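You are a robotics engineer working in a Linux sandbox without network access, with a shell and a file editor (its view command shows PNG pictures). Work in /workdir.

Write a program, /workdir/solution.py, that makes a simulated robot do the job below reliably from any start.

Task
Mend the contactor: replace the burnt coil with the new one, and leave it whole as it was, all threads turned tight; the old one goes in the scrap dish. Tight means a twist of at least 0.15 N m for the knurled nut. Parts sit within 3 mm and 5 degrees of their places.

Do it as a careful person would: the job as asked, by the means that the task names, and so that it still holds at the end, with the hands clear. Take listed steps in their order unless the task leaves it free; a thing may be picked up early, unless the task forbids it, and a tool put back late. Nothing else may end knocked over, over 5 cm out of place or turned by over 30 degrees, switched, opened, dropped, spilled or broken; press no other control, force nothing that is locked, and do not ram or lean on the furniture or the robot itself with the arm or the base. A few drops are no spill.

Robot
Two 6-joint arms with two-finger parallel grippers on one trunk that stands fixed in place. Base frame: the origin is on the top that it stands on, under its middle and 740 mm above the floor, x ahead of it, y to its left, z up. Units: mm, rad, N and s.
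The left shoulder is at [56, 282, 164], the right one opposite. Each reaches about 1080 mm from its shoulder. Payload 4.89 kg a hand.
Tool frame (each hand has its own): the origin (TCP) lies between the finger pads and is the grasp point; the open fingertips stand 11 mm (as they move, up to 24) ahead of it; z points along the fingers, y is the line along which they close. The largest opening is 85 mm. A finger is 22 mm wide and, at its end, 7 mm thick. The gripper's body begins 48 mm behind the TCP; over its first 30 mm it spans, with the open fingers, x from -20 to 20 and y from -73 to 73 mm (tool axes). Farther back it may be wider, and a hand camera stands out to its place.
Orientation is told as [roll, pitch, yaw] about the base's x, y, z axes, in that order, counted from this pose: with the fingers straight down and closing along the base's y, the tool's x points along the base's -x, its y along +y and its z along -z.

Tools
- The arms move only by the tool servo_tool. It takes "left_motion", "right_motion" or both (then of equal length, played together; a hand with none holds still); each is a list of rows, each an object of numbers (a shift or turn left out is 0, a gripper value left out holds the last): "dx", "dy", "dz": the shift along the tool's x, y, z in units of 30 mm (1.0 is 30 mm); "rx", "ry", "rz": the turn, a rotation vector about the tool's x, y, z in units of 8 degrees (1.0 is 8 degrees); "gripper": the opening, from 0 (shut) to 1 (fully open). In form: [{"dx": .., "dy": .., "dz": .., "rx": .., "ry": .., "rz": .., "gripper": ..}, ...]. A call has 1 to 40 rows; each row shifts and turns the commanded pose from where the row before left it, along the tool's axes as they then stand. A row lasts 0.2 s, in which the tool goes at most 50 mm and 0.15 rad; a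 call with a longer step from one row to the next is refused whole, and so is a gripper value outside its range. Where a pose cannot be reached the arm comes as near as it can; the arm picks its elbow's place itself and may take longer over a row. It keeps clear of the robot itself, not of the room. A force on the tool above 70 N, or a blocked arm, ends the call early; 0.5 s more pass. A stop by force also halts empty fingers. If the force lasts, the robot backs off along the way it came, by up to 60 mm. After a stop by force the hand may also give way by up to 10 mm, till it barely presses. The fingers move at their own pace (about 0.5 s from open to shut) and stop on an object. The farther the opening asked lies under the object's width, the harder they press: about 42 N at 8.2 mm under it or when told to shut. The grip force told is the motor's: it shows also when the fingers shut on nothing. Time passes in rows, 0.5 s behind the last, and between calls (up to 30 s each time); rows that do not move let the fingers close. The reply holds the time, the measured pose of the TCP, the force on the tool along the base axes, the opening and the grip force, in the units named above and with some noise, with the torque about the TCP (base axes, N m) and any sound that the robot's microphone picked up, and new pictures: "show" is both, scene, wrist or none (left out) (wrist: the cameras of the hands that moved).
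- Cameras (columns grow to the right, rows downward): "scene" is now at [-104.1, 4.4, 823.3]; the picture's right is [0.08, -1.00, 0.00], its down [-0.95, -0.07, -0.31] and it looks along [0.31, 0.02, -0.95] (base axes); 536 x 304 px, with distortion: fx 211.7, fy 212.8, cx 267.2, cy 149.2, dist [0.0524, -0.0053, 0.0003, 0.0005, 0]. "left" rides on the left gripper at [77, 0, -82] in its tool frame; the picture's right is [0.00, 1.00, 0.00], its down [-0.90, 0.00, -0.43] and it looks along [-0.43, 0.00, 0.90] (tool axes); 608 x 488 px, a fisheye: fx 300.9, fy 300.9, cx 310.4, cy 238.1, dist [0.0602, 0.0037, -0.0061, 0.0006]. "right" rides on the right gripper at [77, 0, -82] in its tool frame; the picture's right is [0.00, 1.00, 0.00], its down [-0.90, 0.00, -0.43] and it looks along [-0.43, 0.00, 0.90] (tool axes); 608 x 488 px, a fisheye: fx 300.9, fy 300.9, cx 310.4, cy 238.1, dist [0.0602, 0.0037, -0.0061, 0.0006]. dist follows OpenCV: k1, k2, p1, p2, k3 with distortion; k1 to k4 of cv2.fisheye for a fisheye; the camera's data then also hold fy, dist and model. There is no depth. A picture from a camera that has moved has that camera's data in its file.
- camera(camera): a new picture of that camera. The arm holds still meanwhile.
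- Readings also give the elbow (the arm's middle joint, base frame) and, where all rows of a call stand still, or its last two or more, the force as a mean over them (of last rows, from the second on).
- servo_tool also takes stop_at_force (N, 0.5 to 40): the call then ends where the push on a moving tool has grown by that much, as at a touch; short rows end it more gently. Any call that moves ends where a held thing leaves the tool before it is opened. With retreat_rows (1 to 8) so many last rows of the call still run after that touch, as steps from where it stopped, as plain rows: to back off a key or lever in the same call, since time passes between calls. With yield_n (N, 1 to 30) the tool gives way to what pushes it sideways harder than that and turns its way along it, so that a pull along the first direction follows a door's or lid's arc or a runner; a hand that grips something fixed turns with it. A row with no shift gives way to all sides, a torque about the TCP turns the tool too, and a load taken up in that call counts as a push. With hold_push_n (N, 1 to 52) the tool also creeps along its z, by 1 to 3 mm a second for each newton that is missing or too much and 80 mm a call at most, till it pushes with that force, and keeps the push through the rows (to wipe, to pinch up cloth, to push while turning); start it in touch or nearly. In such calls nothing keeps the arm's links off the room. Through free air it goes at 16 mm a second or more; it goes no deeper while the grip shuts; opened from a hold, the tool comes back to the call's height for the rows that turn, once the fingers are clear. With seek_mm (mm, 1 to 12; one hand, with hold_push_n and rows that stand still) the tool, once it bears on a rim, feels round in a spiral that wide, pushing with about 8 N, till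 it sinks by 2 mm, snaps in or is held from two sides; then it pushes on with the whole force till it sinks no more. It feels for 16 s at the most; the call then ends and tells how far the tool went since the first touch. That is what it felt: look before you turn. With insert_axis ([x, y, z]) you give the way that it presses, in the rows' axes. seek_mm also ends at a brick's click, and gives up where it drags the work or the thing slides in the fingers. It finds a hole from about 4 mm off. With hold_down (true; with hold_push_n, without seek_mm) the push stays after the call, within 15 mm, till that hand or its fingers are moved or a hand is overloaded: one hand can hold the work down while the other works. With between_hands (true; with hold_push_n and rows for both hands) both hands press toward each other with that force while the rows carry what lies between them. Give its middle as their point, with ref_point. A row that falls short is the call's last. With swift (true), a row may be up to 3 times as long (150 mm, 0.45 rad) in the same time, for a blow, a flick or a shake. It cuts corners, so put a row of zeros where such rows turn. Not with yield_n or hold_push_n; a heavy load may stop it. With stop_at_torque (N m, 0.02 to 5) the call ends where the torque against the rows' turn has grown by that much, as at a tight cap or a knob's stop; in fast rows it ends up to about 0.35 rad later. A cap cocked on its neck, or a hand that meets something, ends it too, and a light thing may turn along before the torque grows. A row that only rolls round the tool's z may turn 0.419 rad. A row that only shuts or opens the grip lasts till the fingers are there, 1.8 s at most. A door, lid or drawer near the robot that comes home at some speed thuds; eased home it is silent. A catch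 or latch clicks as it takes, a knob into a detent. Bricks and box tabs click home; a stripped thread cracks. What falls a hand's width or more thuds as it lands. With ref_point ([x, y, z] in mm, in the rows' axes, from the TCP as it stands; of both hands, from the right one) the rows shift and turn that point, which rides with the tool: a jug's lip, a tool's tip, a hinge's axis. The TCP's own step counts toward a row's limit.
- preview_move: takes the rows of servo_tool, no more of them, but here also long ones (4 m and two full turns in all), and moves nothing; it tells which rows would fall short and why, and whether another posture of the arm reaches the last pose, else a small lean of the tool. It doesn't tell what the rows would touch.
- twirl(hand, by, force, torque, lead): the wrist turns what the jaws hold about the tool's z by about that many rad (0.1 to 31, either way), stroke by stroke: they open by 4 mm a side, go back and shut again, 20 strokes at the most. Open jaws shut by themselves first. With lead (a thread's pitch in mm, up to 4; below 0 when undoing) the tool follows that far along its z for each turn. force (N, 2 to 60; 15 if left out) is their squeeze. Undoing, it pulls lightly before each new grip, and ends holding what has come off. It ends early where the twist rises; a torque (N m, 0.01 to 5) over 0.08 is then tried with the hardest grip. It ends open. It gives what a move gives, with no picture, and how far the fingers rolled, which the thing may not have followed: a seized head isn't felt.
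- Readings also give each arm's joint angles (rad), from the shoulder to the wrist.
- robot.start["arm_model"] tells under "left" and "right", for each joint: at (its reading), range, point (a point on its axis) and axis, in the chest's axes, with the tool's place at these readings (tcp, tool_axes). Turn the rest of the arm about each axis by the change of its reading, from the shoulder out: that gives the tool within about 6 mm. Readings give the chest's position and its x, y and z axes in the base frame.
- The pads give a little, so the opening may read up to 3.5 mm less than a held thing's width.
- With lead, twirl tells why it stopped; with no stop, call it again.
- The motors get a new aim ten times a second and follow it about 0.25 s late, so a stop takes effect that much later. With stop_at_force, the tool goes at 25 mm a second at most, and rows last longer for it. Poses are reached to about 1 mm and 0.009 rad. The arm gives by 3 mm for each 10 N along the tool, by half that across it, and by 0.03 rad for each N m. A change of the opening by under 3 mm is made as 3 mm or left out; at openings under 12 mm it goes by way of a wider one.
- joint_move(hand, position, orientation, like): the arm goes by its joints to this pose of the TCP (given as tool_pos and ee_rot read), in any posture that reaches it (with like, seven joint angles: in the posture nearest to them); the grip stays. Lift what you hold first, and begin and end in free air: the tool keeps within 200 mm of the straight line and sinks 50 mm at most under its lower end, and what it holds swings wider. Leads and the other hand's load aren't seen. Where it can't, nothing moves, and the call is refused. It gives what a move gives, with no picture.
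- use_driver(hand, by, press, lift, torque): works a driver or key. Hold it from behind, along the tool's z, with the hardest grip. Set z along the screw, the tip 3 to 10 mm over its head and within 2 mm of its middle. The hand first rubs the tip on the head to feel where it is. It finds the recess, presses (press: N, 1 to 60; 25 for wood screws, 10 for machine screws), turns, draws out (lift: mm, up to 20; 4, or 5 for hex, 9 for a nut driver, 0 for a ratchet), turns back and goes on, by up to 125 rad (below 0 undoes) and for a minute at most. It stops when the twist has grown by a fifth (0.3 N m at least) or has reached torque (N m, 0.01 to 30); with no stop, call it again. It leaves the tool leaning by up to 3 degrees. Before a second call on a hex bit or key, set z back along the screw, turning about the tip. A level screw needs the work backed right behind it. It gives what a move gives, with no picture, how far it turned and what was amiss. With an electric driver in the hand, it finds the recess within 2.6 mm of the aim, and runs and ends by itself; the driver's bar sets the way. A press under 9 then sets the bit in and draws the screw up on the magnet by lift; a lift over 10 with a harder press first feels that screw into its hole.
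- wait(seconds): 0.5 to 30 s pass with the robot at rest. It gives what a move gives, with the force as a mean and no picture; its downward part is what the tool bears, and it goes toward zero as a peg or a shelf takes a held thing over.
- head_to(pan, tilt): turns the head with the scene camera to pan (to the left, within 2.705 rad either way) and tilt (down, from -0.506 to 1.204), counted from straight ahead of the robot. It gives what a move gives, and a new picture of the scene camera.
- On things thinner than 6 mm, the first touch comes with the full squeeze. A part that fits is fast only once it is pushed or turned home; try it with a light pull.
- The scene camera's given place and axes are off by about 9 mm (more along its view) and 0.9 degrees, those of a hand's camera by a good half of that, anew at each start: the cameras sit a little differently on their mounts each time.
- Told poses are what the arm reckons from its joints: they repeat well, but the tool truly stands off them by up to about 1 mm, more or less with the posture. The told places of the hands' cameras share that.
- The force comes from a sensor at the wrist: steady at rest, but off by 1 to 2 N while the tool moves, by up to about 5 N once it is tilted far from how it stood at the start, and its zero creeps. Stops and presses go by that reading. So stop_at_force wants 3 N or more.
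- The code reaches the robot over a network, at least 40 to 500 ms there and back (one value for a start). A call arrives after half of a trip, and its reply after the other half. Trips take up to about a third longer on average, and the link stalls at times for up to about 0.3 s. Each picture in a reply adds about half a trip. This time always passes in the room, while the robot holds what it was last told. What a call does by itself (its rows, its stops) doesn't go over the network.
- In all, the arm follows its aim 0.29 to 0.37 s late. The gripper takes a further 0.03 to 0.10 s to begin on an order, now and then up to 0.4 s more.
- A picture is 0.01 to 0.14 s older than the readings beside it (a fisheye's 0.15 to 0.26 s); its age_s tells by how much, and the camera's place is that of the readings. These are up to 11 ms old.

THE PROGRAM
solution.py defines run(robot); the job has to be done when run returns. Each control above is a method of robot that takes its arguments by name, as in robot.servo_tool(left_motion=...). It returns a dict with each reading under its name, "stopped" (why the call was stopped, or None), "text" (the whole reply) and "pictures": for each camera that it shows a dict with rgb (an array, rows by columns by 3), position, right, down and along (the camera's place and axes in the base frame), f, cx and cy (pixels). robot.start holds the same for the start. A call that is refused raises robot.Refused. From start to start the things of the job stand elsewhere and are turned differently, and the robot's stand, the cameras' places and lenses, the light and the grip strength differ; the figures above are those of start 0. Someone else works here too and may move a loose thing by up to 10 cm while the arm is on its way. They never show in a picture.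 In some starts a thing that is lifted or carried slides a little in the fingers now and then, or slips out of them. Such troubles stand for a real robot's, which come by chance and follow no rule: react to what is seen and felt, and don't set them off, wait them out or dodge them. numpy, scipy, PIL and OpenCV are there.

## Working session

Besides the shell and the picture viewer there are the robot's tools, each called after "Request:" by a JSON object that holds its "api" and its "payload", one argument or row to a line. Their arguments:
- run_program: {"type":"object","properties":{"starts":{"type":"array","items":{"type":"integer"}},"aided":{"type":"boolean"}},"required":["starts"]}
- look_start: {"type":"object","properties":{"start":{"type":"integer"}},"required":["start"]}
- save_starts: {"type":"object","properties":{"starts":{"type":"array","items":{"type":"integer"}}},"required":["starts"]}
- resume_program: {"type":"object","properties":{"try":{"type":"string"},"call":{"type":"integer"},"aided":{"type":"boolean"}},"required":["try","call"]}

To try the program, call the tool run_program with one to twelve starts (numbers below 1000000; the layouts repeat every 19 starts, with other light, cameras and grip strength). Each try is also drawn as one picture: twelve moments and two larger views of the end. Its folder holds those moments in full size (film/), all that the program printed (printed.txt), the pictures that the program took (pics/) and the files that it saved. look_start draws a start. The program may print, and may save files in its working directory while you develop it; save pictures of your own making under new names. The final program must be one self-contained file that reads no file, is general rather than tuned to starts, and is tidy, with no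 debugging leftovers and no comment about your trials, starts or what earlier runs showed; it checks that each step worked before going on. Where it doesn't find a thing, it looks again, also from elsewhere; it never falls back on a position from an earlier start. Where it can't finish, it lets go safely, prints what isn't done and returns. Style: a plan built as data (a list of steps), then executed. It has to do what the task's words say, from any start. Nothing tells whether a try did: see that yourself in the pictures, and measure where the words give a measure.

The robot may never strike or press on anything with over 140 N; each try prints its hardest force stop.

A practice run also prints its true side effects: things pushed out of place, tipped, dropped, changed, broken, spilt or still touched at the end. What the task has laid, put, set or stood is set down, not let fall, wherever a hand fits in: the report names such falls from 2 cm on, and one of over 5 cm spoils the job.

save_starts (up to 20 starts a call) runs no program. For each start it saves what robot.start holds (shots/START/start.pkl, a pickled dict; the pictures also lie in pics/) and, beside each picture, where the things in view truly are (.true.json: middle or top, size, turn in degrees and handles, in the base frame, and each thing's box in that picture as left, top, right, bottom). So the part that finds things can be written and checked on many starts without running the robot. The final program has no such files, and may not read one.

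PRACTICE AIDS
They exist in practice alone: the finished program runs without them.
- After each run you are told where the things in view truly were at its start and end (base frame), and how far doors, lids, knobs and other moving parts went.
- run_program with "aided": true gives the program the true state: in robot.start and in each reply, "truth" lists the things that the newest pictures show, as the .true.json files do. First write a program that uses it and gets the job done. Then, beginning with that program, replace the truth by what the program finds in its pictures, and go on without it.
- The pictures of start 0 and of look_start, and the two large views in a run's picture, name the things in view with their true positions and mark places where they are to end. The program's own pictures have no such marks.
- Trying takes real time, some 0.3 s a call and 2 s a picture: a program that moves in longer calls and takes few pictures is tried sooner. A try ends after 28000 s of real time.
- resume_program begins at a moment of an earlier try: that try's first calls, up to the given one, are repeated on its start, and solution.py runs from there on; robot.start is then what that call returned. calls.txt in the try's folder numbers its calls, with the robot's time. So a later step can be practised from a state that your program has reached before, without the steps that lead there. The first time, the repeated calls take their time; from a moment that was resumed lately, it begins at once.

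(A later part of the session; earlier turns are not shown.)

```bash
cd /workdir && cat src/00_head.py src/15_colours.py | cut -c1-220 && cat src/20_models.py
```

```text
"""Mend the contactor: take it apart, swap the burnt coil for the new one and build it up again.

Units are mm, rad and N. A pose of the tool is [x, y, z, yaw, pitch] in the base frame. A part's
frame has its origin in the middle of its foot and its y axis along the line on which it is gripped.
"""
import re
from bisect import insort
from dataclasses import dataclass, replace
from functools import cache, cached_property
from itertools import pairwise, product

import cv2
import numpy as np
from scipy import ndimage
from scipy.spatial import ConvexHull
from scipy.spatial.transform import Rotation

PI = np.pi
UP = np.array([0.0, 0.0, 1.0])
TOOL_DOWN = np.diag([-1.0, 1.0, -1.0])
CAMERA_AT = np.array([77.0, 0.0, -82.0])
CAMERA_ALONG = np.array([-0.43, 0.0, 0.903])
FULL_OPEN = 85.0
WRIST_TURN = 2.95


class Failure(Exception):
    """Something has not gone as planned."""


# ---------------------------------------------------------------- geometry

def turn(yaw):
    c, s = np.cos(yaw), np.sin(yaw)
    return np.array([[c, -s, 0], [s, c, 0], [0, 0, 1.0]])


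def wrap(angle, period=2 * PI):
    return (angle + period / 2) % period - period / 2


def tool_axes(poses):
    poses = np.asarray(poses, float)
    return Rotation.from_euler('ZY', poses[..., 3:5]).as_matrix() @ TOOL_DOWN


def frame(position, axes=np.eye(3)):
    out = np.eye(4)
    out[:3, :3], out[:3, 3] = axes, position
    return out


def tool_frame(pose):
    return frame(pose[:3], tool_axes(pose))


def carry(place, points):
    return np.asarray(points, float) @ place[:3, :3].T + place[:3, 3]


def yaw_of(place):
    return np.arctan2(place[1, 0], place[0, 0])


def tilt_of(place):
    return np.arccos(np.clip(place[2, 2], -1, 1))


def raised(pose, by):
    return np.asarray(pose, float) + [0, 0, by, 0, 0]


def between(start, end, shift, swing):
    """Poses from start (left out) to end, at most shift and swing apart."""
    step = np.asarray(end, float) - start
    count = int(np.ceil(max(np.linalg.norm(step[:3]) / shift, np.hypot(*step[3:]) / swing, 1)))
    return start + step * np.arange(1, count + 1)[:, None] / count


def grid_points(xs, ys, zs):
    return np.array(list(product(xs, ys, zs)), float)


def unit(vectors):
    return vectors / (np.linalg.norm(vectors, axis=-1, keepdims=True) + 1e-9)

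# Each material's colours as (share, redness, blueness, brightness, and the spreads of these three).
COLOURS = {
    'mat': [(0.85, 0, 0, 0, 0.022, 0.022, 0.17), (0.1, 0.02, -0.03, -0.35, 0.035, 0.04, 0.25),
            (0.05, 0.08, 0.06, 0.35, 0.04, 0.03, 0.2)],
    'white': [(0.8, 0.22, 0.14, 0.54, 0.035, 0.035, 0.2), (0.2, 0.2, 0.11, 0.1, 0.045, 0.05, 0.28)],
    'paper': [(1, 0.22, 0.14, 0.3, 0.05, 0.05, 0.5)],
    'plate': [(1, 0.23, 0.14, 0.13, 0.035, 0.04, 0.26)],
    'dark': [(0.8, 0.22, 0.17, -0.66, 0.035, 0.04, 0.3), (0.2, 0.18, 0.12, -1.1, 0.07, 0.06, 0.4)],
    'black': [(1, 0.21, 0.13, -1.5, 0.07, 0.07, 0.7)],
    'iron': [(0.75, 0.2, 0.18, -0.7, 0.045, 0.05, 0.42), (0.25, 0.08, 0.07, -0.65, 0.05, 0.04, 0.2)],
    'metal': [(1, 0.23, 0.13, 0, 0.06, 0.06, 0.6)],
    'orange': [(0.5, 0.72, -0.4, -0.2, 0.12, 0.14, 0.3), (0.5, 0.84, -0.68, -0.04, 0.06, 0.14, 0.2)],
    'yellow': [(0.8, 0.55, -1, -0.29, 0.06, 0.22, 0.3), (0.2, 0.49, -0.62, 0.14, 0.06, 0.2, 0.28)],
    'blue': [(0.45, -0.49, 0.77, -0.55, 0.1, 0.08, 0.3), (0.35, -0.27, 0.68, -0.9, 0.15, 0.14, 0.5),
             (0.2, -0.02, 0.46, -0.8, 0.1, 0.1, 0.7)],
    'brass': [(0.65, 0.5, -0.65, -0.6, 0.07, 0.16, 0.5), (0.35, 0.37, -0.29, -0.1, 0.1, 0.2, 0.4)],
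    'brown': [(0.6, 0.44, -0.03, -0.64, 0.06, 0.06, 0.33), (0.4, 0.6, -0.22, -1, 0.08, 0.11, 0.4)],
}
MATERIALS = ['any', *COLOURS]

# ---------------------------------------------------------------- models of the things

@dataclass
class Solid:
    """A box or a cylinder of one material, perhaps with a hole along its z."""
    material: str
    place: np.ndarray
    half: np.ndarray
    hole: np.ndarray = None
    round: bool = False

    def at(self, place):
        return replace(self, place=place @ self.place)

    def grown(self, by):
        return replace(self, half=self.half + by)

    @property
    def corners(self):
        return carry(self.place, grid_points(*[(-half, half) for half in self.half]))

    def crossing(self, start, rays, half):
        """Where rays enter and leave the endless prism with these half widths."""
        if self.round:
            square = (rays[:, :2] ** 2).sum(1)
            middle = -(rays[:, :2] @ start[:2]) / square
            chord = middle ** 2 - (start[:2] @ start[:2] - half[0] ** 2) / square
            chord = np.sign(chord) * np.sqrt(np.abs(chord))
            return middle - chord, middle + chord
        middle, chord = -start[:2] / rays[:, :2], half[:2] / np.abs(rays[:, :2])
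        return (middle - chord).max(1), (middle + chord).min(1)

    def hit(self, eye, rays):
        """How far each ray runs till it meets the solid."""
        start, rays = (eye - self.place[:3, 3]) @ self.place[:3, :3], rays @ self.place[:3, :3] + 1e-12
        enter, leave = self.crossing(start, rays, self.half)
        middle, chord = -start[2] / rays[:, 2], self.half[2] / np.abs(rays[:, 2])
        enter, leave = np.maximum(enter, middle - chord), np.minimum(leave, middle + chord)
        if self.hole is not None:
            first, last = self.crossing(start, rays, self.hole)
            enter = np.where((first < enter) & (enter < last), last, enter)
        return np.where((enter < leave) & (leave > 0), np.maximum(enter, 0), np.inf)

    def distance(self, points):
        local = np.abs((points - self.place[:3, 3]) @ self.place[:3, :3])

        def outside(half):
            if self.round:
                return np.hypot(local[..., 0], local[..., 1]) - half[0]
            x, y = local[..., 0] - half[0], local[..., 1] - half[1]
            return np.hypot(np.maximum(x, 0), np.maximum(y, 0)) + np.minimum(np.maximum(x, y), 0)
        side, end = outside(self.half), local[..., 2] - self.half[2]
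        if self.hole is not None:
            side = np.maximum(side, -outside(self.hole))
        return np.hypot(np.maximum(side, 0), np.maximum(end, 0)) + np.minimum(np.maximum(side, end), 0)

    def rim(self, half, shares):
        """Points round the prism's outline, with their outward normals, and its length."""
        if self.round:
            normals = np.c_[np.cos(2 * PI * shares), np.sin(2 * PI * shares), 0 * shares]
            return half[0] * normals, normals, 2 * PI * half[0]
        corners = np.array([[1, -1], [1, 1], [-1, 1], [-1, -1], [1, -1]]) * half[:2]
        marks = np.r_[0, np.cumsum(np.abs(np.diff(corners, axis=0)).sum(1))]
        way = shares * marks[-1]
        angle = (np.searchsorted(marks, way, 'right') - 1) * PI / 2
        return (np.c_[np.interp(way, marks, corners[:, 0]), np.interp(way, marks, corners[:, 1]), 0 * way],
                np.c_[np.cos(angle), np.sin(angle), 0 * way], marks[-1])

    def skin(self, spacing):
        """Points spread over the surface, with their normals."""
        def spread(area):
            count = int(area / spacing ** 2 + 0.5)
            return (np.arange(count) + 0.5) / max(count, 1), np.arange(count) * 0.618034 % 1
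        points, normals = [], []
        for half, sign in ((self.half, 1), (self.hole, -1)):
            if half is not None:
                length = self.rim(half, np.zeros(1))[2]
                around, up = spread(2 * self.half[2] * length)
                wall, outward, _ = self.rim(half, around)
                points.append(wall + np.outer(2 * up - 1, self.half[2] * UP))
                normals.append(sign * outward)
        for sign in (-1, 1):
            face = np.c_[2 * np.transpose(spread(4 * self.half[0] * self.half[1])) - 1]
            points.append(np.c_[face, np.full(len(face), sign)] * self.half)
            normals.append(np.tile(sign * UP, (len(face), 1)))
        points, normals = carry(self.place, np.vstack(points)), np.vstack(normals) @ self.place[:3, :3].T
        real = self.distance(points) < 1e-3
        return points[real], normals[real]

    def edges(self, eye, spacing):
        """Points on the edges and on the outline as seen from the eye, with their directions."""
        def steps(length):
            count = int(length / spacing + 0.5)
            return (np.arange(count) + 0.5) / max(count, 1)
        points, directions, rise = [], [], self.half[2] * UP
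        for half in (self.half, self.hole):
            if half is None:
                continue
            rim, outward, _ = self.rim(half, steps(self.rim(half, np.zeros(1))[2]))
            for sign in (1, -1) if self.half[2] > 0.3 else (1,):
                points.append(rim + sign * rise)
                directions.append(np.cross(UP, outward))
            if self.round:
                x, y, _ = (eye - self.place[:3, 3]) @ self.place[:3, :3]
                angles = np.arctan2(y, x) + np.arccos(min(half[0] / np.hypot(x, y), 1)) * np.array([-1, 1])
                corners = self.rim(half, angles / (2 * PI))[0]
            else:
                corners = grid_points([-half[0], half[0]], [-half[1], half[1]], [0])
            line = np.outer(2 * steps(2 * self.half[2]) - 1, rise)
            points.append((corners[:, None] + line).reshape(-1, 3))
            directions.append(np.tile(UP, (len(points[-1]), 1)))
        return carry(self.place, np.vstack(points)), np.vstack(directions) @ self.place[:3, :3].T


def box(material, x, y, z, hole=None):
    """A box between bounds; a single number stands for its negative and itself."""
    low, high = np.transpose([(-v, v) if np.isscalar(v) else sorted(v) for v in (x, y, z)])
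    return Solid(material, frame((low + high) / 2), (high - low) / 2, None if hole is None else np.array(hole))


def drum(material, xy, radius, z, hole=None):
    return Solid(material, frame([*xy, np.mean(z)]), np.array([radius, radius, (z[1] - z[0]) / 2]),
                 None if hole is None else np.array([hole, hole]), True)


def bar(start, end, half, across=(1.0, 0, 0), round=False, beyond=0.0):
    """A piece of the robot between two points."""
    along = np.subtract(end, start)
    length = np.linalg.norm(along)
    side = np.cross(along, np.add(across, 1e-6))
    side /= np.linalg.norm(side)
    axes = np.c_[np.cross(side, along / length), side, along / length]
    return Solid('any', frame(np.add(start, end) / 2, axes), np.r_[half, length / 2 + beyond], None, round)


def cast(solids, eye, rays):
    """For each ray, how far it runs and the index of the solid that it meets (-1 for none)."""
    depth, index = np.full(len(rays), np.inf), np.full(len(rays), -1)
    for number, solid in enumerate(solids):
        way = solid.place[:3, 3] - eye
        clear = way @ way - solid.half @ solid.half
        near = np.flatnonzero(rays @ way > np.sqrt(clear)) if clear > 0 else np.arange(len(rays))
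        if len(near):
            run = solid.hit(eye, rays[near])
            first = run < depth[near]
            depth[near[first]], index[near[first]] = run[first], number
    return depth, index


def gaps(solids, points, enough=30.0):
    """How far each point is from the nearest of these solids, counted up to what is enough."""
    flat = points.reshape(-1, 3)
    least, low, high = np.full(len(flat), enough), flat.min(0), flat.max(0)
    for solid in solids:
        middle, reach = solid.place[:3, 3], np.abs(solid.place[:3, :3]) @ solid.half + enough
        if (middle + reach > low).all() and (middle - reach < high).all():
            near = np.flatnonzero(flat[:, 2] < middle[2] + reach[2])
            least[near] = np.minimum(least[near], solid.distance(flat[near]))
    return least.reshape(points.shape[:-1])


@dataclass
class Mark:
    """A stripe or a label on a model's -x side: a band that is redder than the plain band beside it."""
    x: float
    height: float
    plain: float
    redder: float
    least_pixels_per_mm: float


class Model:
    """The shape and the materials of a thing."""

    def __init__(self, *solids, mark=None):
        self.solids, self.mark = solids, mark
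        corners = np.vstack([solid.corners for solid in solids if solid.material != 'mat'])
        self.low, self.high = corners.min(0), corners.max(0)
        self.middle, self.size = (self.low + self.high) / 2, self.high - self.low
        self.radius = np.linalg.norm(self.size) / 2
        self.round = all(solid.round for solid in solids)

    def at(self, place):
        return [solid.at(place) for solid in self.solids]

    @cached_property
    def skin(self):
        """Points on the surface in random order, their normals and materials, and from where each is seen."""
        spacing = self.radius / 10
        pieces = [solid.skin(spacing) for solid in self.solids]
        points, normals = (np.vstack(column) for column in zip(*pieces))
        materials = np.concatenate([np.full(len(piece[0]), MATERIALS.index(solid.material))
                                    for solid, piece in zip(self.solids, pieces)])
        bare = np.min([solid.distance(points + 0.05 * normals) for solid in self.solids], 0) > 0
        order = np.random.default_rng(0).permutation(np.flatnonzero(bare))
        points, normals, materials = points[order], normals[order], materials[order]
        seen = []
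        for eye in self.middle + 6 * self.radius * DIRECTIONS:
            way = points - eye
            run = np.linalg.norm(way, axis=1)
            behind = ((way * normals).sum(1) > -0.05 * run)
            seen.append(behind | (cast(self.solids, eye, way / run[:, None])[0] > run - 0.3))
        return points, normals, materials, np.array(seen)

    @cached_property
    def hull(self):
        """The corners of the convex hull."""
        points = np.vstack([solid.edges(self.middle + 1e3, 2.0)[0] if solid.round else solid.corners
                            for solid in self.solids if solid.material != 'mat'])
        return points[ConvexHull(points).vertices]

    @cached_property
    def rests(self):
        """The directions that point up when the thing lies at rest."""
        weight = np.average([solid.place[:3, 3] for solid in self.solids], 0,
                            [solid.half.prod() for solid in self.solids])
        faces = ConvexHull(self.hull).equations
        feet = weight - (faces[:, :3] @ weight + faces[:, 3])[:, None] * faces[:, :3]
        rests = [UP]
        for up in -faces[(feet @ faces[:, :3].T + faces[:, 3]).max(1) < 0.3, :3]:
            up = np.array([np.hypot(*up[:2]), 0, up[2]]) if self.round else up
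            if (np.array(rests) @ up).max() < 0.99:
                rests.append(up)
        return np.array(rests)

    def laid(self, places, floor):
        """The same places, raised or lowered till the thing touches a level floor."""
        places = places.copy()
        places[..., 2, 3] = floor - (places[..., 2, :3] @ self.hull.T).min(-1)
        return places


def spread_directions(count):
    index = np.arange(count) + 0.5
    z, angle = 1 - 2 * index / count, PI * (1 + 5 ** 0.5) * index
    return np.c_[np.sqrt(1 - z * z) * np.cos(angle), np.sqrt(1 - z * z) * np.sin(angle), z]


def coil_model(flange, winding, mark=None):
    hole = (6.55, 8.7)
    return Model(box(flange, 16.9, 19, (0, 1.9), hole), box(flange, 16.9, 19, (26.1, 28), hole),
                 box(winding, 15.7, 18.1, (1.9, 26.1), hole),
                 *[box('brass', (15.7 * s, 23 * s), (11.5 * s, 16.5 * s), (24.5, 25.9)) for s in SIGNS], mark=mark)


def fingertip(width):
    """How far the fingertips stand ahead of the TCP."""
    return 24 - 13 * (width / FULL_OPEN) ** 2.6


def gripper_solids(width):
    """The fingers and the palm in the tool frame, as far as they hide things from the camera."""
    tip, pad = fingertip(width), width / 2
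    solids = [box('any', 21, 42, (-110, -47))]
    for s in SIGNS:
        solids += [box('any', 11.5, (s * pad, s * (pad + 8)), (tip - 38, tip + 0.5)),
                   box('any', 9, (s * (pad + 7), s * (pad + 15)), (tip - 40, tip - 5)),
                   box('any', 15, (s * (pad + 2), s * (pad + 35)), (tip - 54, tip - 37)),
                   bar([0, s * (pad + 7), tip - 44], [0, s * 13, -84], (20, 7), beyond=5),
                   bar([0, s * (pad + 25), tip - 46], [0, s * (60 + width / 10), -84], (16, 9), beyond=7)]
    return solids


@cache
def gripper_points(width):
    """Points on the skin of the gripper and of its camera, in the tool frame."""
    points = [drum('any', (0, 0), 38, (-200, -85)).skin(22)[0]]
    for solid in gripper_solids(width) + [box('any', (-56, -30), 20, (-122, -78)), box('any', (40, 96), 17, (-112, -74))]:
        spacing = np.linalg.norm(solid.half) / 2.4
        points += [solid.corners, solid.edges(UP, spacing)[0], solid.skin(1.5 * spacing)[0]]
    return np.vstack(points)


DIRECTIONS = spread_directions(120)
SIGNS = (-1, 1)
STUDS = [(-31, 19), (31, -19)]
NUT = Model(drum('dark', (0, 0), 11.75, (9.7, 17), hole=2.5), drum('dark', (0, 0), 6.3, (0, 9.7), hole=2.5))
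COVER = Model(
    box('white', 40, 28, (0, 59.5), hole=(37.5, 25.5)), box('white', 40, 28, (59.5, 62)),
    box('orange', 5, 7, (62, 62.1)), box('orange', (-40.1, -40), 20, (3, 8.6)),
    *[drum('metal', (15.5 * s, y), 4.8, (62, 62.1)) for s in SIGNS for y in (-16, 0, 16)],
    *[drum('metal', xy, 4, (62, 62.1)) for xy in STUDS],
    *[box('black', (40 * s, 40.1 * s), (y - 5, y + 5), (37.2, 48)) for s in SIGNS for y in (-16, 0, 16)],
    *[box('metal', 19, (28 * s, 28.1 * s), (8, 35)) for s in SIGNS], box('metal', 37.5, 25.5, (59.3, 59.5)),
    mark=Mark(40.1, 5.8, 14, 0.07, 0.15))
ARMATURE = Model(
    box('dark', 13.9, 19.9, (23.5, 36)), box('iron', 24, 7.7, (18, 25.5)), box('iron', 5.5, 7.7, (0, 18)),
    *[box('iron', (20 * s, 24 * s), 7.7, (0, 18)) for s in SIGNS],
    *[box('metal', (13.9 * s, 20 * s), (y - 3, y + 3), (32.5, 34.8)) for s in SIGNS for y in (-13, 0, 13)])
NEW_COIL, BURNT_COIL = coil_model('white', 'blue', Mark(15.7, 12, 18, 0.26, 0.6)), coil_model('brown', 'brown')
BASE = Model(
    box('plate', 59.7, 64.9, (0, 3.5)), box('dark', 40, 28, (3.5, 23.8), hole=(37.3, 25.3)),
    box('dark', 37.3, 25.3, (3.5, 12)), box('orange', (-40.1, -40), 20, (7.2, 14.7)),
    *[box('iron', x, 7.7, (12, 32)) for x in (5.5, (20, 24.2), (-20, -24.2))],
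    *[box('brass', (18.5 * s, 23 * s), (11.5 * s, 16.5 * s), (12, 40)) for s in SIGNS],
    *[drum('metal', xy, 2.5, (12, 100)) for xy in STUDS],
    *[drum('metal', (48 * s, 53 * t), 4.3, (3.5, 3.9)) for s in SIGNS for t in SIGNS])
WHOLE = Model(*BASE.solids[:2], *BASE.solids[-4:], *COVER.at(frame([0, 0, 24])),
              *[solid for xy in STUDS for solid in NUT.at(frame([*xy, 86]))], mark=Mark(40.1, 29.8, 38, 0.07, 0.15))
DISH = Model(box('yellow', 65, 55, (4, 28), hole=(62, 52)), box('yellow', 65, 55, (0, 4)))
LEAFLET = Model(
    *[replace(bar([96 * s, 0, 0], [0, 0, 265], (2, 210)), material='paper') for s in SIGNS],
    box('mat', (-150, -102), 270, (0, 0.1)), *[box('mat', (-102, -30), (216 * s, 270 * s), (0, 0.1)) for s in SIGNS])
CAMERA_STAND = [drum('any', (0, 0), 51, (0, 62)), drum('any', (0, 0), 33, (0, 90)),
                box('any', (-105, 69), 27, (84, 108)), bar([-8, 0, 105], [-165, 0, 800], (23, 23), round=True)]
TABLE = box('any', 2000, 2000, (-100, 0))
```

```bash
cd /workdir && cat src/25_vision.py
```

```text
# ---------------------------------------------------------------- seeing

def rigid(change):
    return frame(change[:3], Rotation.from_rotvec(change[3:6]).as_matrix())


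def sample(image, pixels):
    """Values of an image between its pixels, for a table of pixels."""
    pixels = pixels.astype(np.float32)
    return cv2.remap(image, pixels[..., 0], pixels[..., 1], cv2.INTER_LINEAR, borderMode=cv2.BORDER_REPLICATE)


class View:
    """A picture of a hand camera, with what is known of the robot in it."""

    def __init__(self, picture, mount, robot_solids):
        self.rgb = picture['rgb'].astype(np.float32)
        self.height, self.width = self.rgb.shape[:2]
        self.focus, self.middle = np.array([picture['f'], picture['fy']]), np.array([picture['cx'], picture['cy']])
        self.bend = np.r_[picture['dist'][::-1], 1.0]
        self.told, self.mount, self.robot_solids = camera_frame(picture), mount, robot_solids
        self.matches = {}

    @property
    def place(self):
        return self.told @ rigid(self.mount)

    @property
    def eye(self):
        return self.place[:3, 3]

    def to_pixels(self, local):
        radius = np.hypot(local[..., 0], local[..., 1]) + 1e-9
        angle = np.minimum(np.arctan2(radius, local[..., 2]), 1.5)
        scale = angle * np.polyval(self.bend.astype(angle.dtype), angle * angle) / radius
        return local[..., :2] * scale[..., None] * self.focus.astype(angle.dtype) + self.middle.astype(angle.dtype)

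    def project(self, points):
        place = self.place
        return self.to_pixels((points - place[:3, 3]) @ place[:3, :3])

    def rays(self, pixels):
        out = (pixels - self.middle) / self.focus
        radius = np.hypot(*out.T) + 1e-9
        angles = np.linspace(0, 1.5, 300)
        angle = np.interp(radius, angles * np.polyval(self.bend, angles ** 2), angles)
        return np.c_[out * (np.sin(angle) / radius)[:, None], np.cos(angle)] @ self.place[:3, :3].T

    def inside(self, pixels):
        return ((pixels > 3).all(-1) & (pixels < [self.width - 4, self.height - 4]).all(-1)
                & (np.linalg.norm(pixels - self.middle, axis=-1) < 1.08 * self.focus[0]))

    @cached_property
    def colours(self):
        """Redness, blueness and brightness of each pixel, counted from those of the green mat."""
        logs = np.log(cv2.GaussianBlur(self.rgb, (0, 0), 0.6) + 8)
        colours = logs @ np.array([[1, 0, 1 / 3], [-1, -1, 1 / 3], [0, 1, 1 / 3]], np.float32)
        some = colours[::4, ::4].reshape(-1, 3)
        green = (some[:, 0] + some[:, 1] < -0.2) & (some[:, :2] < -0.02).all(1) & (some[:, 1] > -0.5)
        return colours - np.median(some[green] if green.sum() > 200 else some, 0)

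    def match(self, material):
        """For each pixel, the log odds that it shows this material rather than just anything."""
        if material not in self.matches:
            odds = np.full((self.height, self.width), 0.0 if material == 'any' else 0.02, np.float32)
            for share, *numbers in COLOURS.get(material, ()):
                middle, spread = np.float32(numbers[:3]), np.float32(numbers[3:])
                miss = (((self.colours - middle) / spread) ** 2).sum(-1)
                odds += share * 0.03 / spread.prod() * (1 + miss / 6) ** -4.5
            self.matches[material] = odds if material == 'any' else np.log(odds)
        return self.matches[material]

    def trace(self, pixels, solids, mat):
        """The depth and the material of what these pixels should show."""
        solids = [s for s in solids if s.material != 'mat'] + self.robot_solids
        eye, rays = self.eye, self.rays(pixels)
        depth, index = cast(solids, eye, rays)
        materials = np.array([MATERIALS.index(s.material) for s in solids] + [0])[index]
        floor = eye[2] / np.maximum(-rays[:, 2], 1e-3)
        on_mat = (index < 0) & self.inside(pixels)
        if mat is not None:
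            on_mat &= ((eye + floor[:, None] * rays)[:, :2] @ mat[:, :2].T + mat[:, 2]).max(1) < 0
        materials[on_mat] = MATERIALS.index('mat')
        return np.where(self.inside(pixels), np.minimum(depth, floor + 20), 0), materials


class Evidence:
    """What a view says for a model standing somewhere before the things that are known."""

    def __init__(self, view, model, solids, mat):
        self.view, self.model = view, model
        size = (view.width, view.height)
        columns, rows = np.meshgrid(np.arange(view.width // 4) * 4 + 1.5, np.arange(view.height // 4) * 4 + 1.5)
        depth, behind = (v.reshape(rows.shape) for v in view.trace(np.c_[columns.ravel(), rows.ravel()], solids, mat))
        self.depth = cv2.resize(depth.astype(np.float32), size, interpolation=cv2.INTER_NEAREST)

        def region(index):
            mask = cv2.resize((behind == index).astype(np.uint8), size, interpolation=cv2.INTER_NEAREST)
            return cv2.dilate(mask, np.ones((5, 5), np.uint8)) > 0
        known = np.max([np.where(region(i), view.match(MATERIALS[i]), -9) for i in np.unique(behind)], 0)
        best = np.where(region(0), 0, 3).astype(np.float32)
        self.used = np.unique(model.skin[2])
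        self.gains = []
        for material in (MATERIALS[index] for index in self.used):
            if material == 'mat':
                gain = np.clip(view.match('mat'), -3, 0) * region(MATERIALS.index('mat'))
            else:
                gain = np.clip(view.match(material) - np.maximum(known, -2), -3, best)
            self.gains.append(gain.astype(np.float32))
        self.blurred = {}

    def score(self, places, count, blur):
        """For each place, the gain summed over the model's outline, per area of its bounding circle."""
        view, model = self.view, self.model
        points, normals, materials, seen = model.skin
        blur *= view.focus[0] / np.median(np.linalg.norm(places[:, :3, 3] - view.eye, axis=1))
        blur = 2 * int(2 ** np.round(np.log2(max(blur, 0.5)))) + 1
        if blur not in self.blurred:
            self.blurred[blur] = np.array([cv2.blur(gain, (blur, blur)) for gain in self.gains])
        share = len(points) / min(count, len(points))
        points, normals = np.float32(points[:count]), np.float32(normals[:count])
        layer = np.searchsorted(self.used, materials[:count])
        scores = []
        for some in np.array_split(np.linalg.inv(view.place) @ places, len(places) * count // 200000 + 1):
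            axes, shift = np.float32(some[:, :3, :3]), np.float32(some[:, :3, 3])
            local = points @ axes.transpose(0, 2, 1) + shift[:, None]
            eyes = -(shift[:, None] @ axes)[:, 0]
            run = np.sqrt((local * local).sum(-1))
            facing = np.maximum(eyes @ normals.T - (points * normals).sum(1), 0) / run
            facing *= seen[np.argmax((eyes - model.middle) @ DIRECTIONS.T, 1), :count]
            pixels = np.rint(view.to_pixels(local)).astype(np.int32)
            column, row = np.clip(pixels[..., 0], 0, view.width - 1), np.clip(pixels[..., 1], 0, view.height - 1)
            facing *= run < self.depth[row, column] + 6
            scores.append((facing * self.blurred[blur][layer, row, column]).sum(1))
        return np.concatenate(scores) * share / (100 * PI)


def edge_points(view, model, place, solids, mat):
    """The model's edges that the view should show: points, normals in the picture, materials on both sides."""
    eye = carry(np.linalg.inv(place), view.eye)
    spacing = np.clip(np.linalg.norm(eye) / 100, 1.2, 6)
    points, directions = (np.vstack(column) for column in zip(
        *[solid.edges(eye, spacing) for solid in model.solids if solid.material != 'mat']))
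    pixels = view.project(carry(place, points))
    along = view.project(carry(place, points + 0.1 * directions)) - pixels
    length = np.linalg.norm(along, axis=1)
    normals = along[:, ::-1] * [1, -1] / (length[:, None] + 1e-9)
    run = np.linalg.norm(points - eye, axis=1)
    probes = (pixels + np.array([-1.8, -0.3, 0.3, 1.8])[:, None, None] * normals).reshape(-1, 2)
    depth, materials = (v.reshape(4, -1) for v in view.trace(probes, model.at(place) + solids, mat))
    keep = (np.abs(depth[1:3] - run).min(0) < 1 + run / 100) & (depth[1:3].min(0) > run - 2 - run / 80)
    keep &= (materials[0] == materials[1]) & (materials[2] == materials[3]) & (length * run > 0.04 * view.focus[0])
    steps = np.diff(depth[..., None] * view.rays(probes).reshape(4, -1, 3), axis=0)
    steps /= np.linalg.norm(steps, axis=-1, keepdims=True) + 1e-9
    keep &= (materials[1] != materials[2]) | ((steps[:-1] * steps[1:]).sum(-1).min(0) < 0.97)
    return points[keep], normals[keep], materials[1:3, keep]


def match_edges(view, pixels, normals, materials, reach):
    """For each edge point, how far along its normal the picture's edge lies, and how sure that is."""
    offsets = np.arange(-2 * reach - 4, 2 * reach + 5) / 2
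    line = pixels[:, None] + offsets[:, None] * normals[:, None]
    values = sample(view.rgb, line)
    slope = np.linalg.norm(values[:, 2:] - values[:, :-2], axis=-1)[:, 2:-2]
    contrast = slope / (6 + 0.06 * values.mean(-1)[:, 3:-3])
    before, peak, after = slope[:, :-2], slope[:, 1:-1], slope[:, 2:]
    sure = (contrast ** 2 / (1 + contrast ** 2))[:, 1:-1] * (peak >= before) * (peak > after)
    for side, part in zip(materials, (line[:, :-8], line[:, 8:])):
        for index in np.unique(side):
            sure[side == index] /= 1 + np.exp(-sample(view.match(MATERIALS[index]), part[side == index]) - 1)
    best = np.arange(len(sure)), np.argmax(sure * np.exp(-(offsets[4:-4] / (reach + 1)) ** 2), 1)
    bow = 2 * peak[best] - before[best] - after[best] + 1e-6
    return offsets[4:-4][best[1]] + np.clip((after[best] - before[best]) / bow, -1, 1) / 4, sure[best]


def nudged(places, model, changes, axes):
    """Places shifted along these axes and turned round them about the model's middle."""
    turned = Rotation.from_rotvec(changes[..., 3:6] @ axes.T).as_matrix() @ places[..., :3, :3]
    out = np.zeros(turned.shape[:-2] + (4, 4))
    out[..., :3, :3], out[..., 3, 3] = turned, 1
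    out[..., :3, 3] = places[..., :3, 3] + (places[..., :3, :3] - turned) @ model.middle + changes[..., :3] @ axes.T
    return out


def fit_edges(views, model, place, spread, solids, mat, reaches=(4, 3, 2), mount=None, axes=np.eye(3)):
    """Moves a model till its edges lie on the pictures'. The spread tells how far it may shift and turn.
    Returns the place and the share of its edges that were found. If a mount is given, it is fitted too."""
    spread = np.r_[spread, MOUNT_SPREAD * (mount is not None)]
    free, change, found = np.flatnonzero(spread), np.zeros(12), 0.0
    if mount is not None:
        change[6:] = mount

    def apply(values):
        change[free] = values * spread[free]
        if mount is not None:
            mount[:] = change[6:]
        return nudged(place, model, change, axes)
    values = change[free] / spread[free]
    for reach in reaches:
        now, pairs = apply(values), []
        for view in views:
            points, normals, materials = edge_points(view, model, now, solids, mat)
            if len(points) > 5:
                pixels = view.project(carry(now, points))
                offsets, sure = match_edges(view, pixels, normals, materials, reach)
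                pairs.append((view, points, normals, pixels + offsets[:, None] * normals, sure,
                              np.where(materials[0] == materials[1], 0.3, 1)))
        if not pairs:
            return place, 0.0
        sure, worth = (np.concatenate([pair[i] for pair in pairs]) for i in (4, 5))

        def misses(values):
            now = apply(values)
            return np.concatenate([((view.project(carry(now, points)) - goals) * normals).sum(1)
                                   for view, points, normals, goals, *_ in pairs])
        miss = misses(values)
        slopes = np.transpose([misses(values + 0.01 * unit) - miss for unit in np.eye(len(free))]) * 100
        step = np.zeros(len(free))
        for scale in np.geomspace(reach, reach / 3, 6):
            weighed = slopes.T * sure * worth / (1 + ((miss + slopes @ step) / scale) ** 2) ** 2
            step = -np.linalg.solve(weighed @ slopes + np.eye(len(free)), weighed @ miss + values)
        values = values + step
        found = (sure * worth * np.exp(-((miss + slopes @ step) / 1.2) ** 2)).sum() / (worth.sum() + 10)
    return apply(values), found


def apart(places, model, limit, count):
    """The indices of the first places that each put the model somewhere else."""
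    marks = places[:, None, :3, 3] + (model.middle + model.radius * 0.6 * np.eye(3)[2 * model.round:]) \
        @ places[:, :3, :3].transpose(0, 2, 1)
    left, chosen = np.arange(len(places)), []
    while len(left) and len(chosen) < count:
        chosen.append(left[0])
        left = left[np.linalg.norm(marks[left] - marks[left[0]], axis=-1).max(1) > limit]
    return chosen


def climb(evidence, places, spread, settle=None, axes=np.eye(3), count=30):
    """From the most promising of these places, climbs to those that the evidence speaks for most."""
    model, chance = evidence[0].model, np.random.default_rng(0)
    settle = settle or (lambda places: places)
    places, step = settle(places), max(spread[:3])

    def scores(places, points, blur):
        return np.mean([one.score(places, points, blur) for one in evidence], 0)
    order = np.argsort(-scores(places, 200, step))[:3000]
    places = places[order[apart(places[order], model, 1.5 * step, count)]]
    for shrink in 0.72 ** np.arange(9):
        changes = chance.normal(size=(len(places), 32, 6)) * spread * shrink
        changes[:, 0] = 0
        tries = settle(nudged(np.repeat(places, 32, 0), model, changes.reshape(-1, 6), axes))
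        score = scores(tries, 900, step * shrink / 2).reshape(-1, 32)
        order = np.argsort(-score.max(1))
        places = tries[order * 32 + score.argmax(1)[order]]
        places = places[apart(places, model, 2.5, max(int(count * shrink ** 0.6), 4))]
    return places


@dataclass
class Sighting:
    place: np.ndarray
    colours: float
    edges: float

    @property
    def score(self):
        return self.colours + 2 * self.edges


def sight(views, evidence, places, spread, solids, mat, axes=np.eye(3)):
    """Fits the edges from each of these places; the best sighting first."""
    sightings = []
    for place in places:
        place, edges = fit_edges(views, evidence[0].model, place, spread, solids, mat, axes=axes)
        colours = np.mean([one.score(place[None], 9000, 0)[0] for one in evidence])
        sightings.append(Sighting(place, colours, edges))
    return sorted(sightings, key=lambda sighting: -sighting.score)


def mark_in_front(views, model, place, solids):
    """The place, turned half round if the pictures show the model's mark on its other side."""
    mark, vote = model.mark, 0.0
    for view, side in product(views if mark else (), SIGNS):
        bands = carry(place, [grid_points([side * mark.x], -side * np.linspace(0, 12, 21), z + np.linspace(-1.5, 1.5, 5))
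                              for z in (mark.height, mark.plain)])
        way = view.eye - bands
        run, pixels = np.linalg.norm(way, axis=-1), view.project(bands)
        clarity = np.mean(side * way @ place[:3, 0] * view.focus[0] / run ** 2) - mark.least_pixels_per_mm
        depth = view.trace(pixels.reshape(-1, 2), model.at(place) + solids, None)[0]
        if clarity > 0 and np.mean(np.abs(depth - run.ravel()) < 2) > 0.8:
            marked, plain = sample(view.colours, pixels)[..., 0].mean(1)
            vote -= side * clarity * np.clip((marked - plain) / mark.redder - 1, -1, 1)
    return place @ frame([0, 0, 0], turn(PI * (vote < 0)))


def lying_places(model, middles, ups, turns):
    """Places with the model's middle at each of these points, each of these of its directions up, at all turns."""
    axes = np.array([turn(angle) @ Rotation.align_vectors([UP], [up])[0].as_matrix()
                     for up in ups for angle in (turns if np.hypot(*up[:2]) or not model.round else turns[:1])])
    places = np.tile(np.eye(4), (len(middles), len(axes), 1, 1))
    places[..., :3, :3], places[..., :3, 3] = axes, np.asarray(middles)[:, None] - axes @ model.middle
    return places.reshape(-1, 4, 4)


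def square_of_points(middle, reach, step, height):
    steps = np.arange(-(reach // step), reach // step + 1) * step
    return grid_points(middle[0] + steps, middle[1] + steps, np.atleast_1d(height))


class Mat:
    """Where the green mat has been seen."""
    CELL, CORNER = 5.0, np.array([-300.0, -700.0])

    def __init__(self):
        self.free = np.zeros((240, 300), bool)
        self.border = None

    def add(self, view):
        cells = np.dstack([*np.indices(self.free.shape) * self.CELL, np.zeros(self.free.shape)]) + [*self.CORNER, 0]
        pixels = view.project(cells)
        self.free |= ndimage.binary_opening(view.inside(pixels) & (sample(view.match('mat'), pixels) > 0),
                                            np.ones((3, 3)))
        patches = ndimage.label(self.free)[0]
        large = self.free & (np.bincount(patches.ravel()) > 400)[patches]
        if large.any():
            self.border = ConvexHull(cells[large][:, :2]).equations

    def block(self, middle, reach):
        low, high = (np.rint((middle + sign * reach - self.CORNER) / self.CELL).astype(int) for sign in SIGNS)
        self.free[low[0]:high[0], low[1]:high[1]] = False

    def covers(self, points):
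        cells = np.rint((points[..., :2] - self.CORNER) / self.CELL).astype(int)
        return self.free[tuple(np.moveaxis(np.clip(cells, 0, np.subtract(self.free.shape, 1)), -1, 0))]


def camera_frame(picture):
    axes = np.transpose([picture['right'], picture['down'], picture['along']])
    return frame(picture['position'], Rotation.from_matrix(axes).as_matrix())


MOUNT_SPREAD = np.array([4, 4, 8, 0.008, 0.008, 0.008])
```

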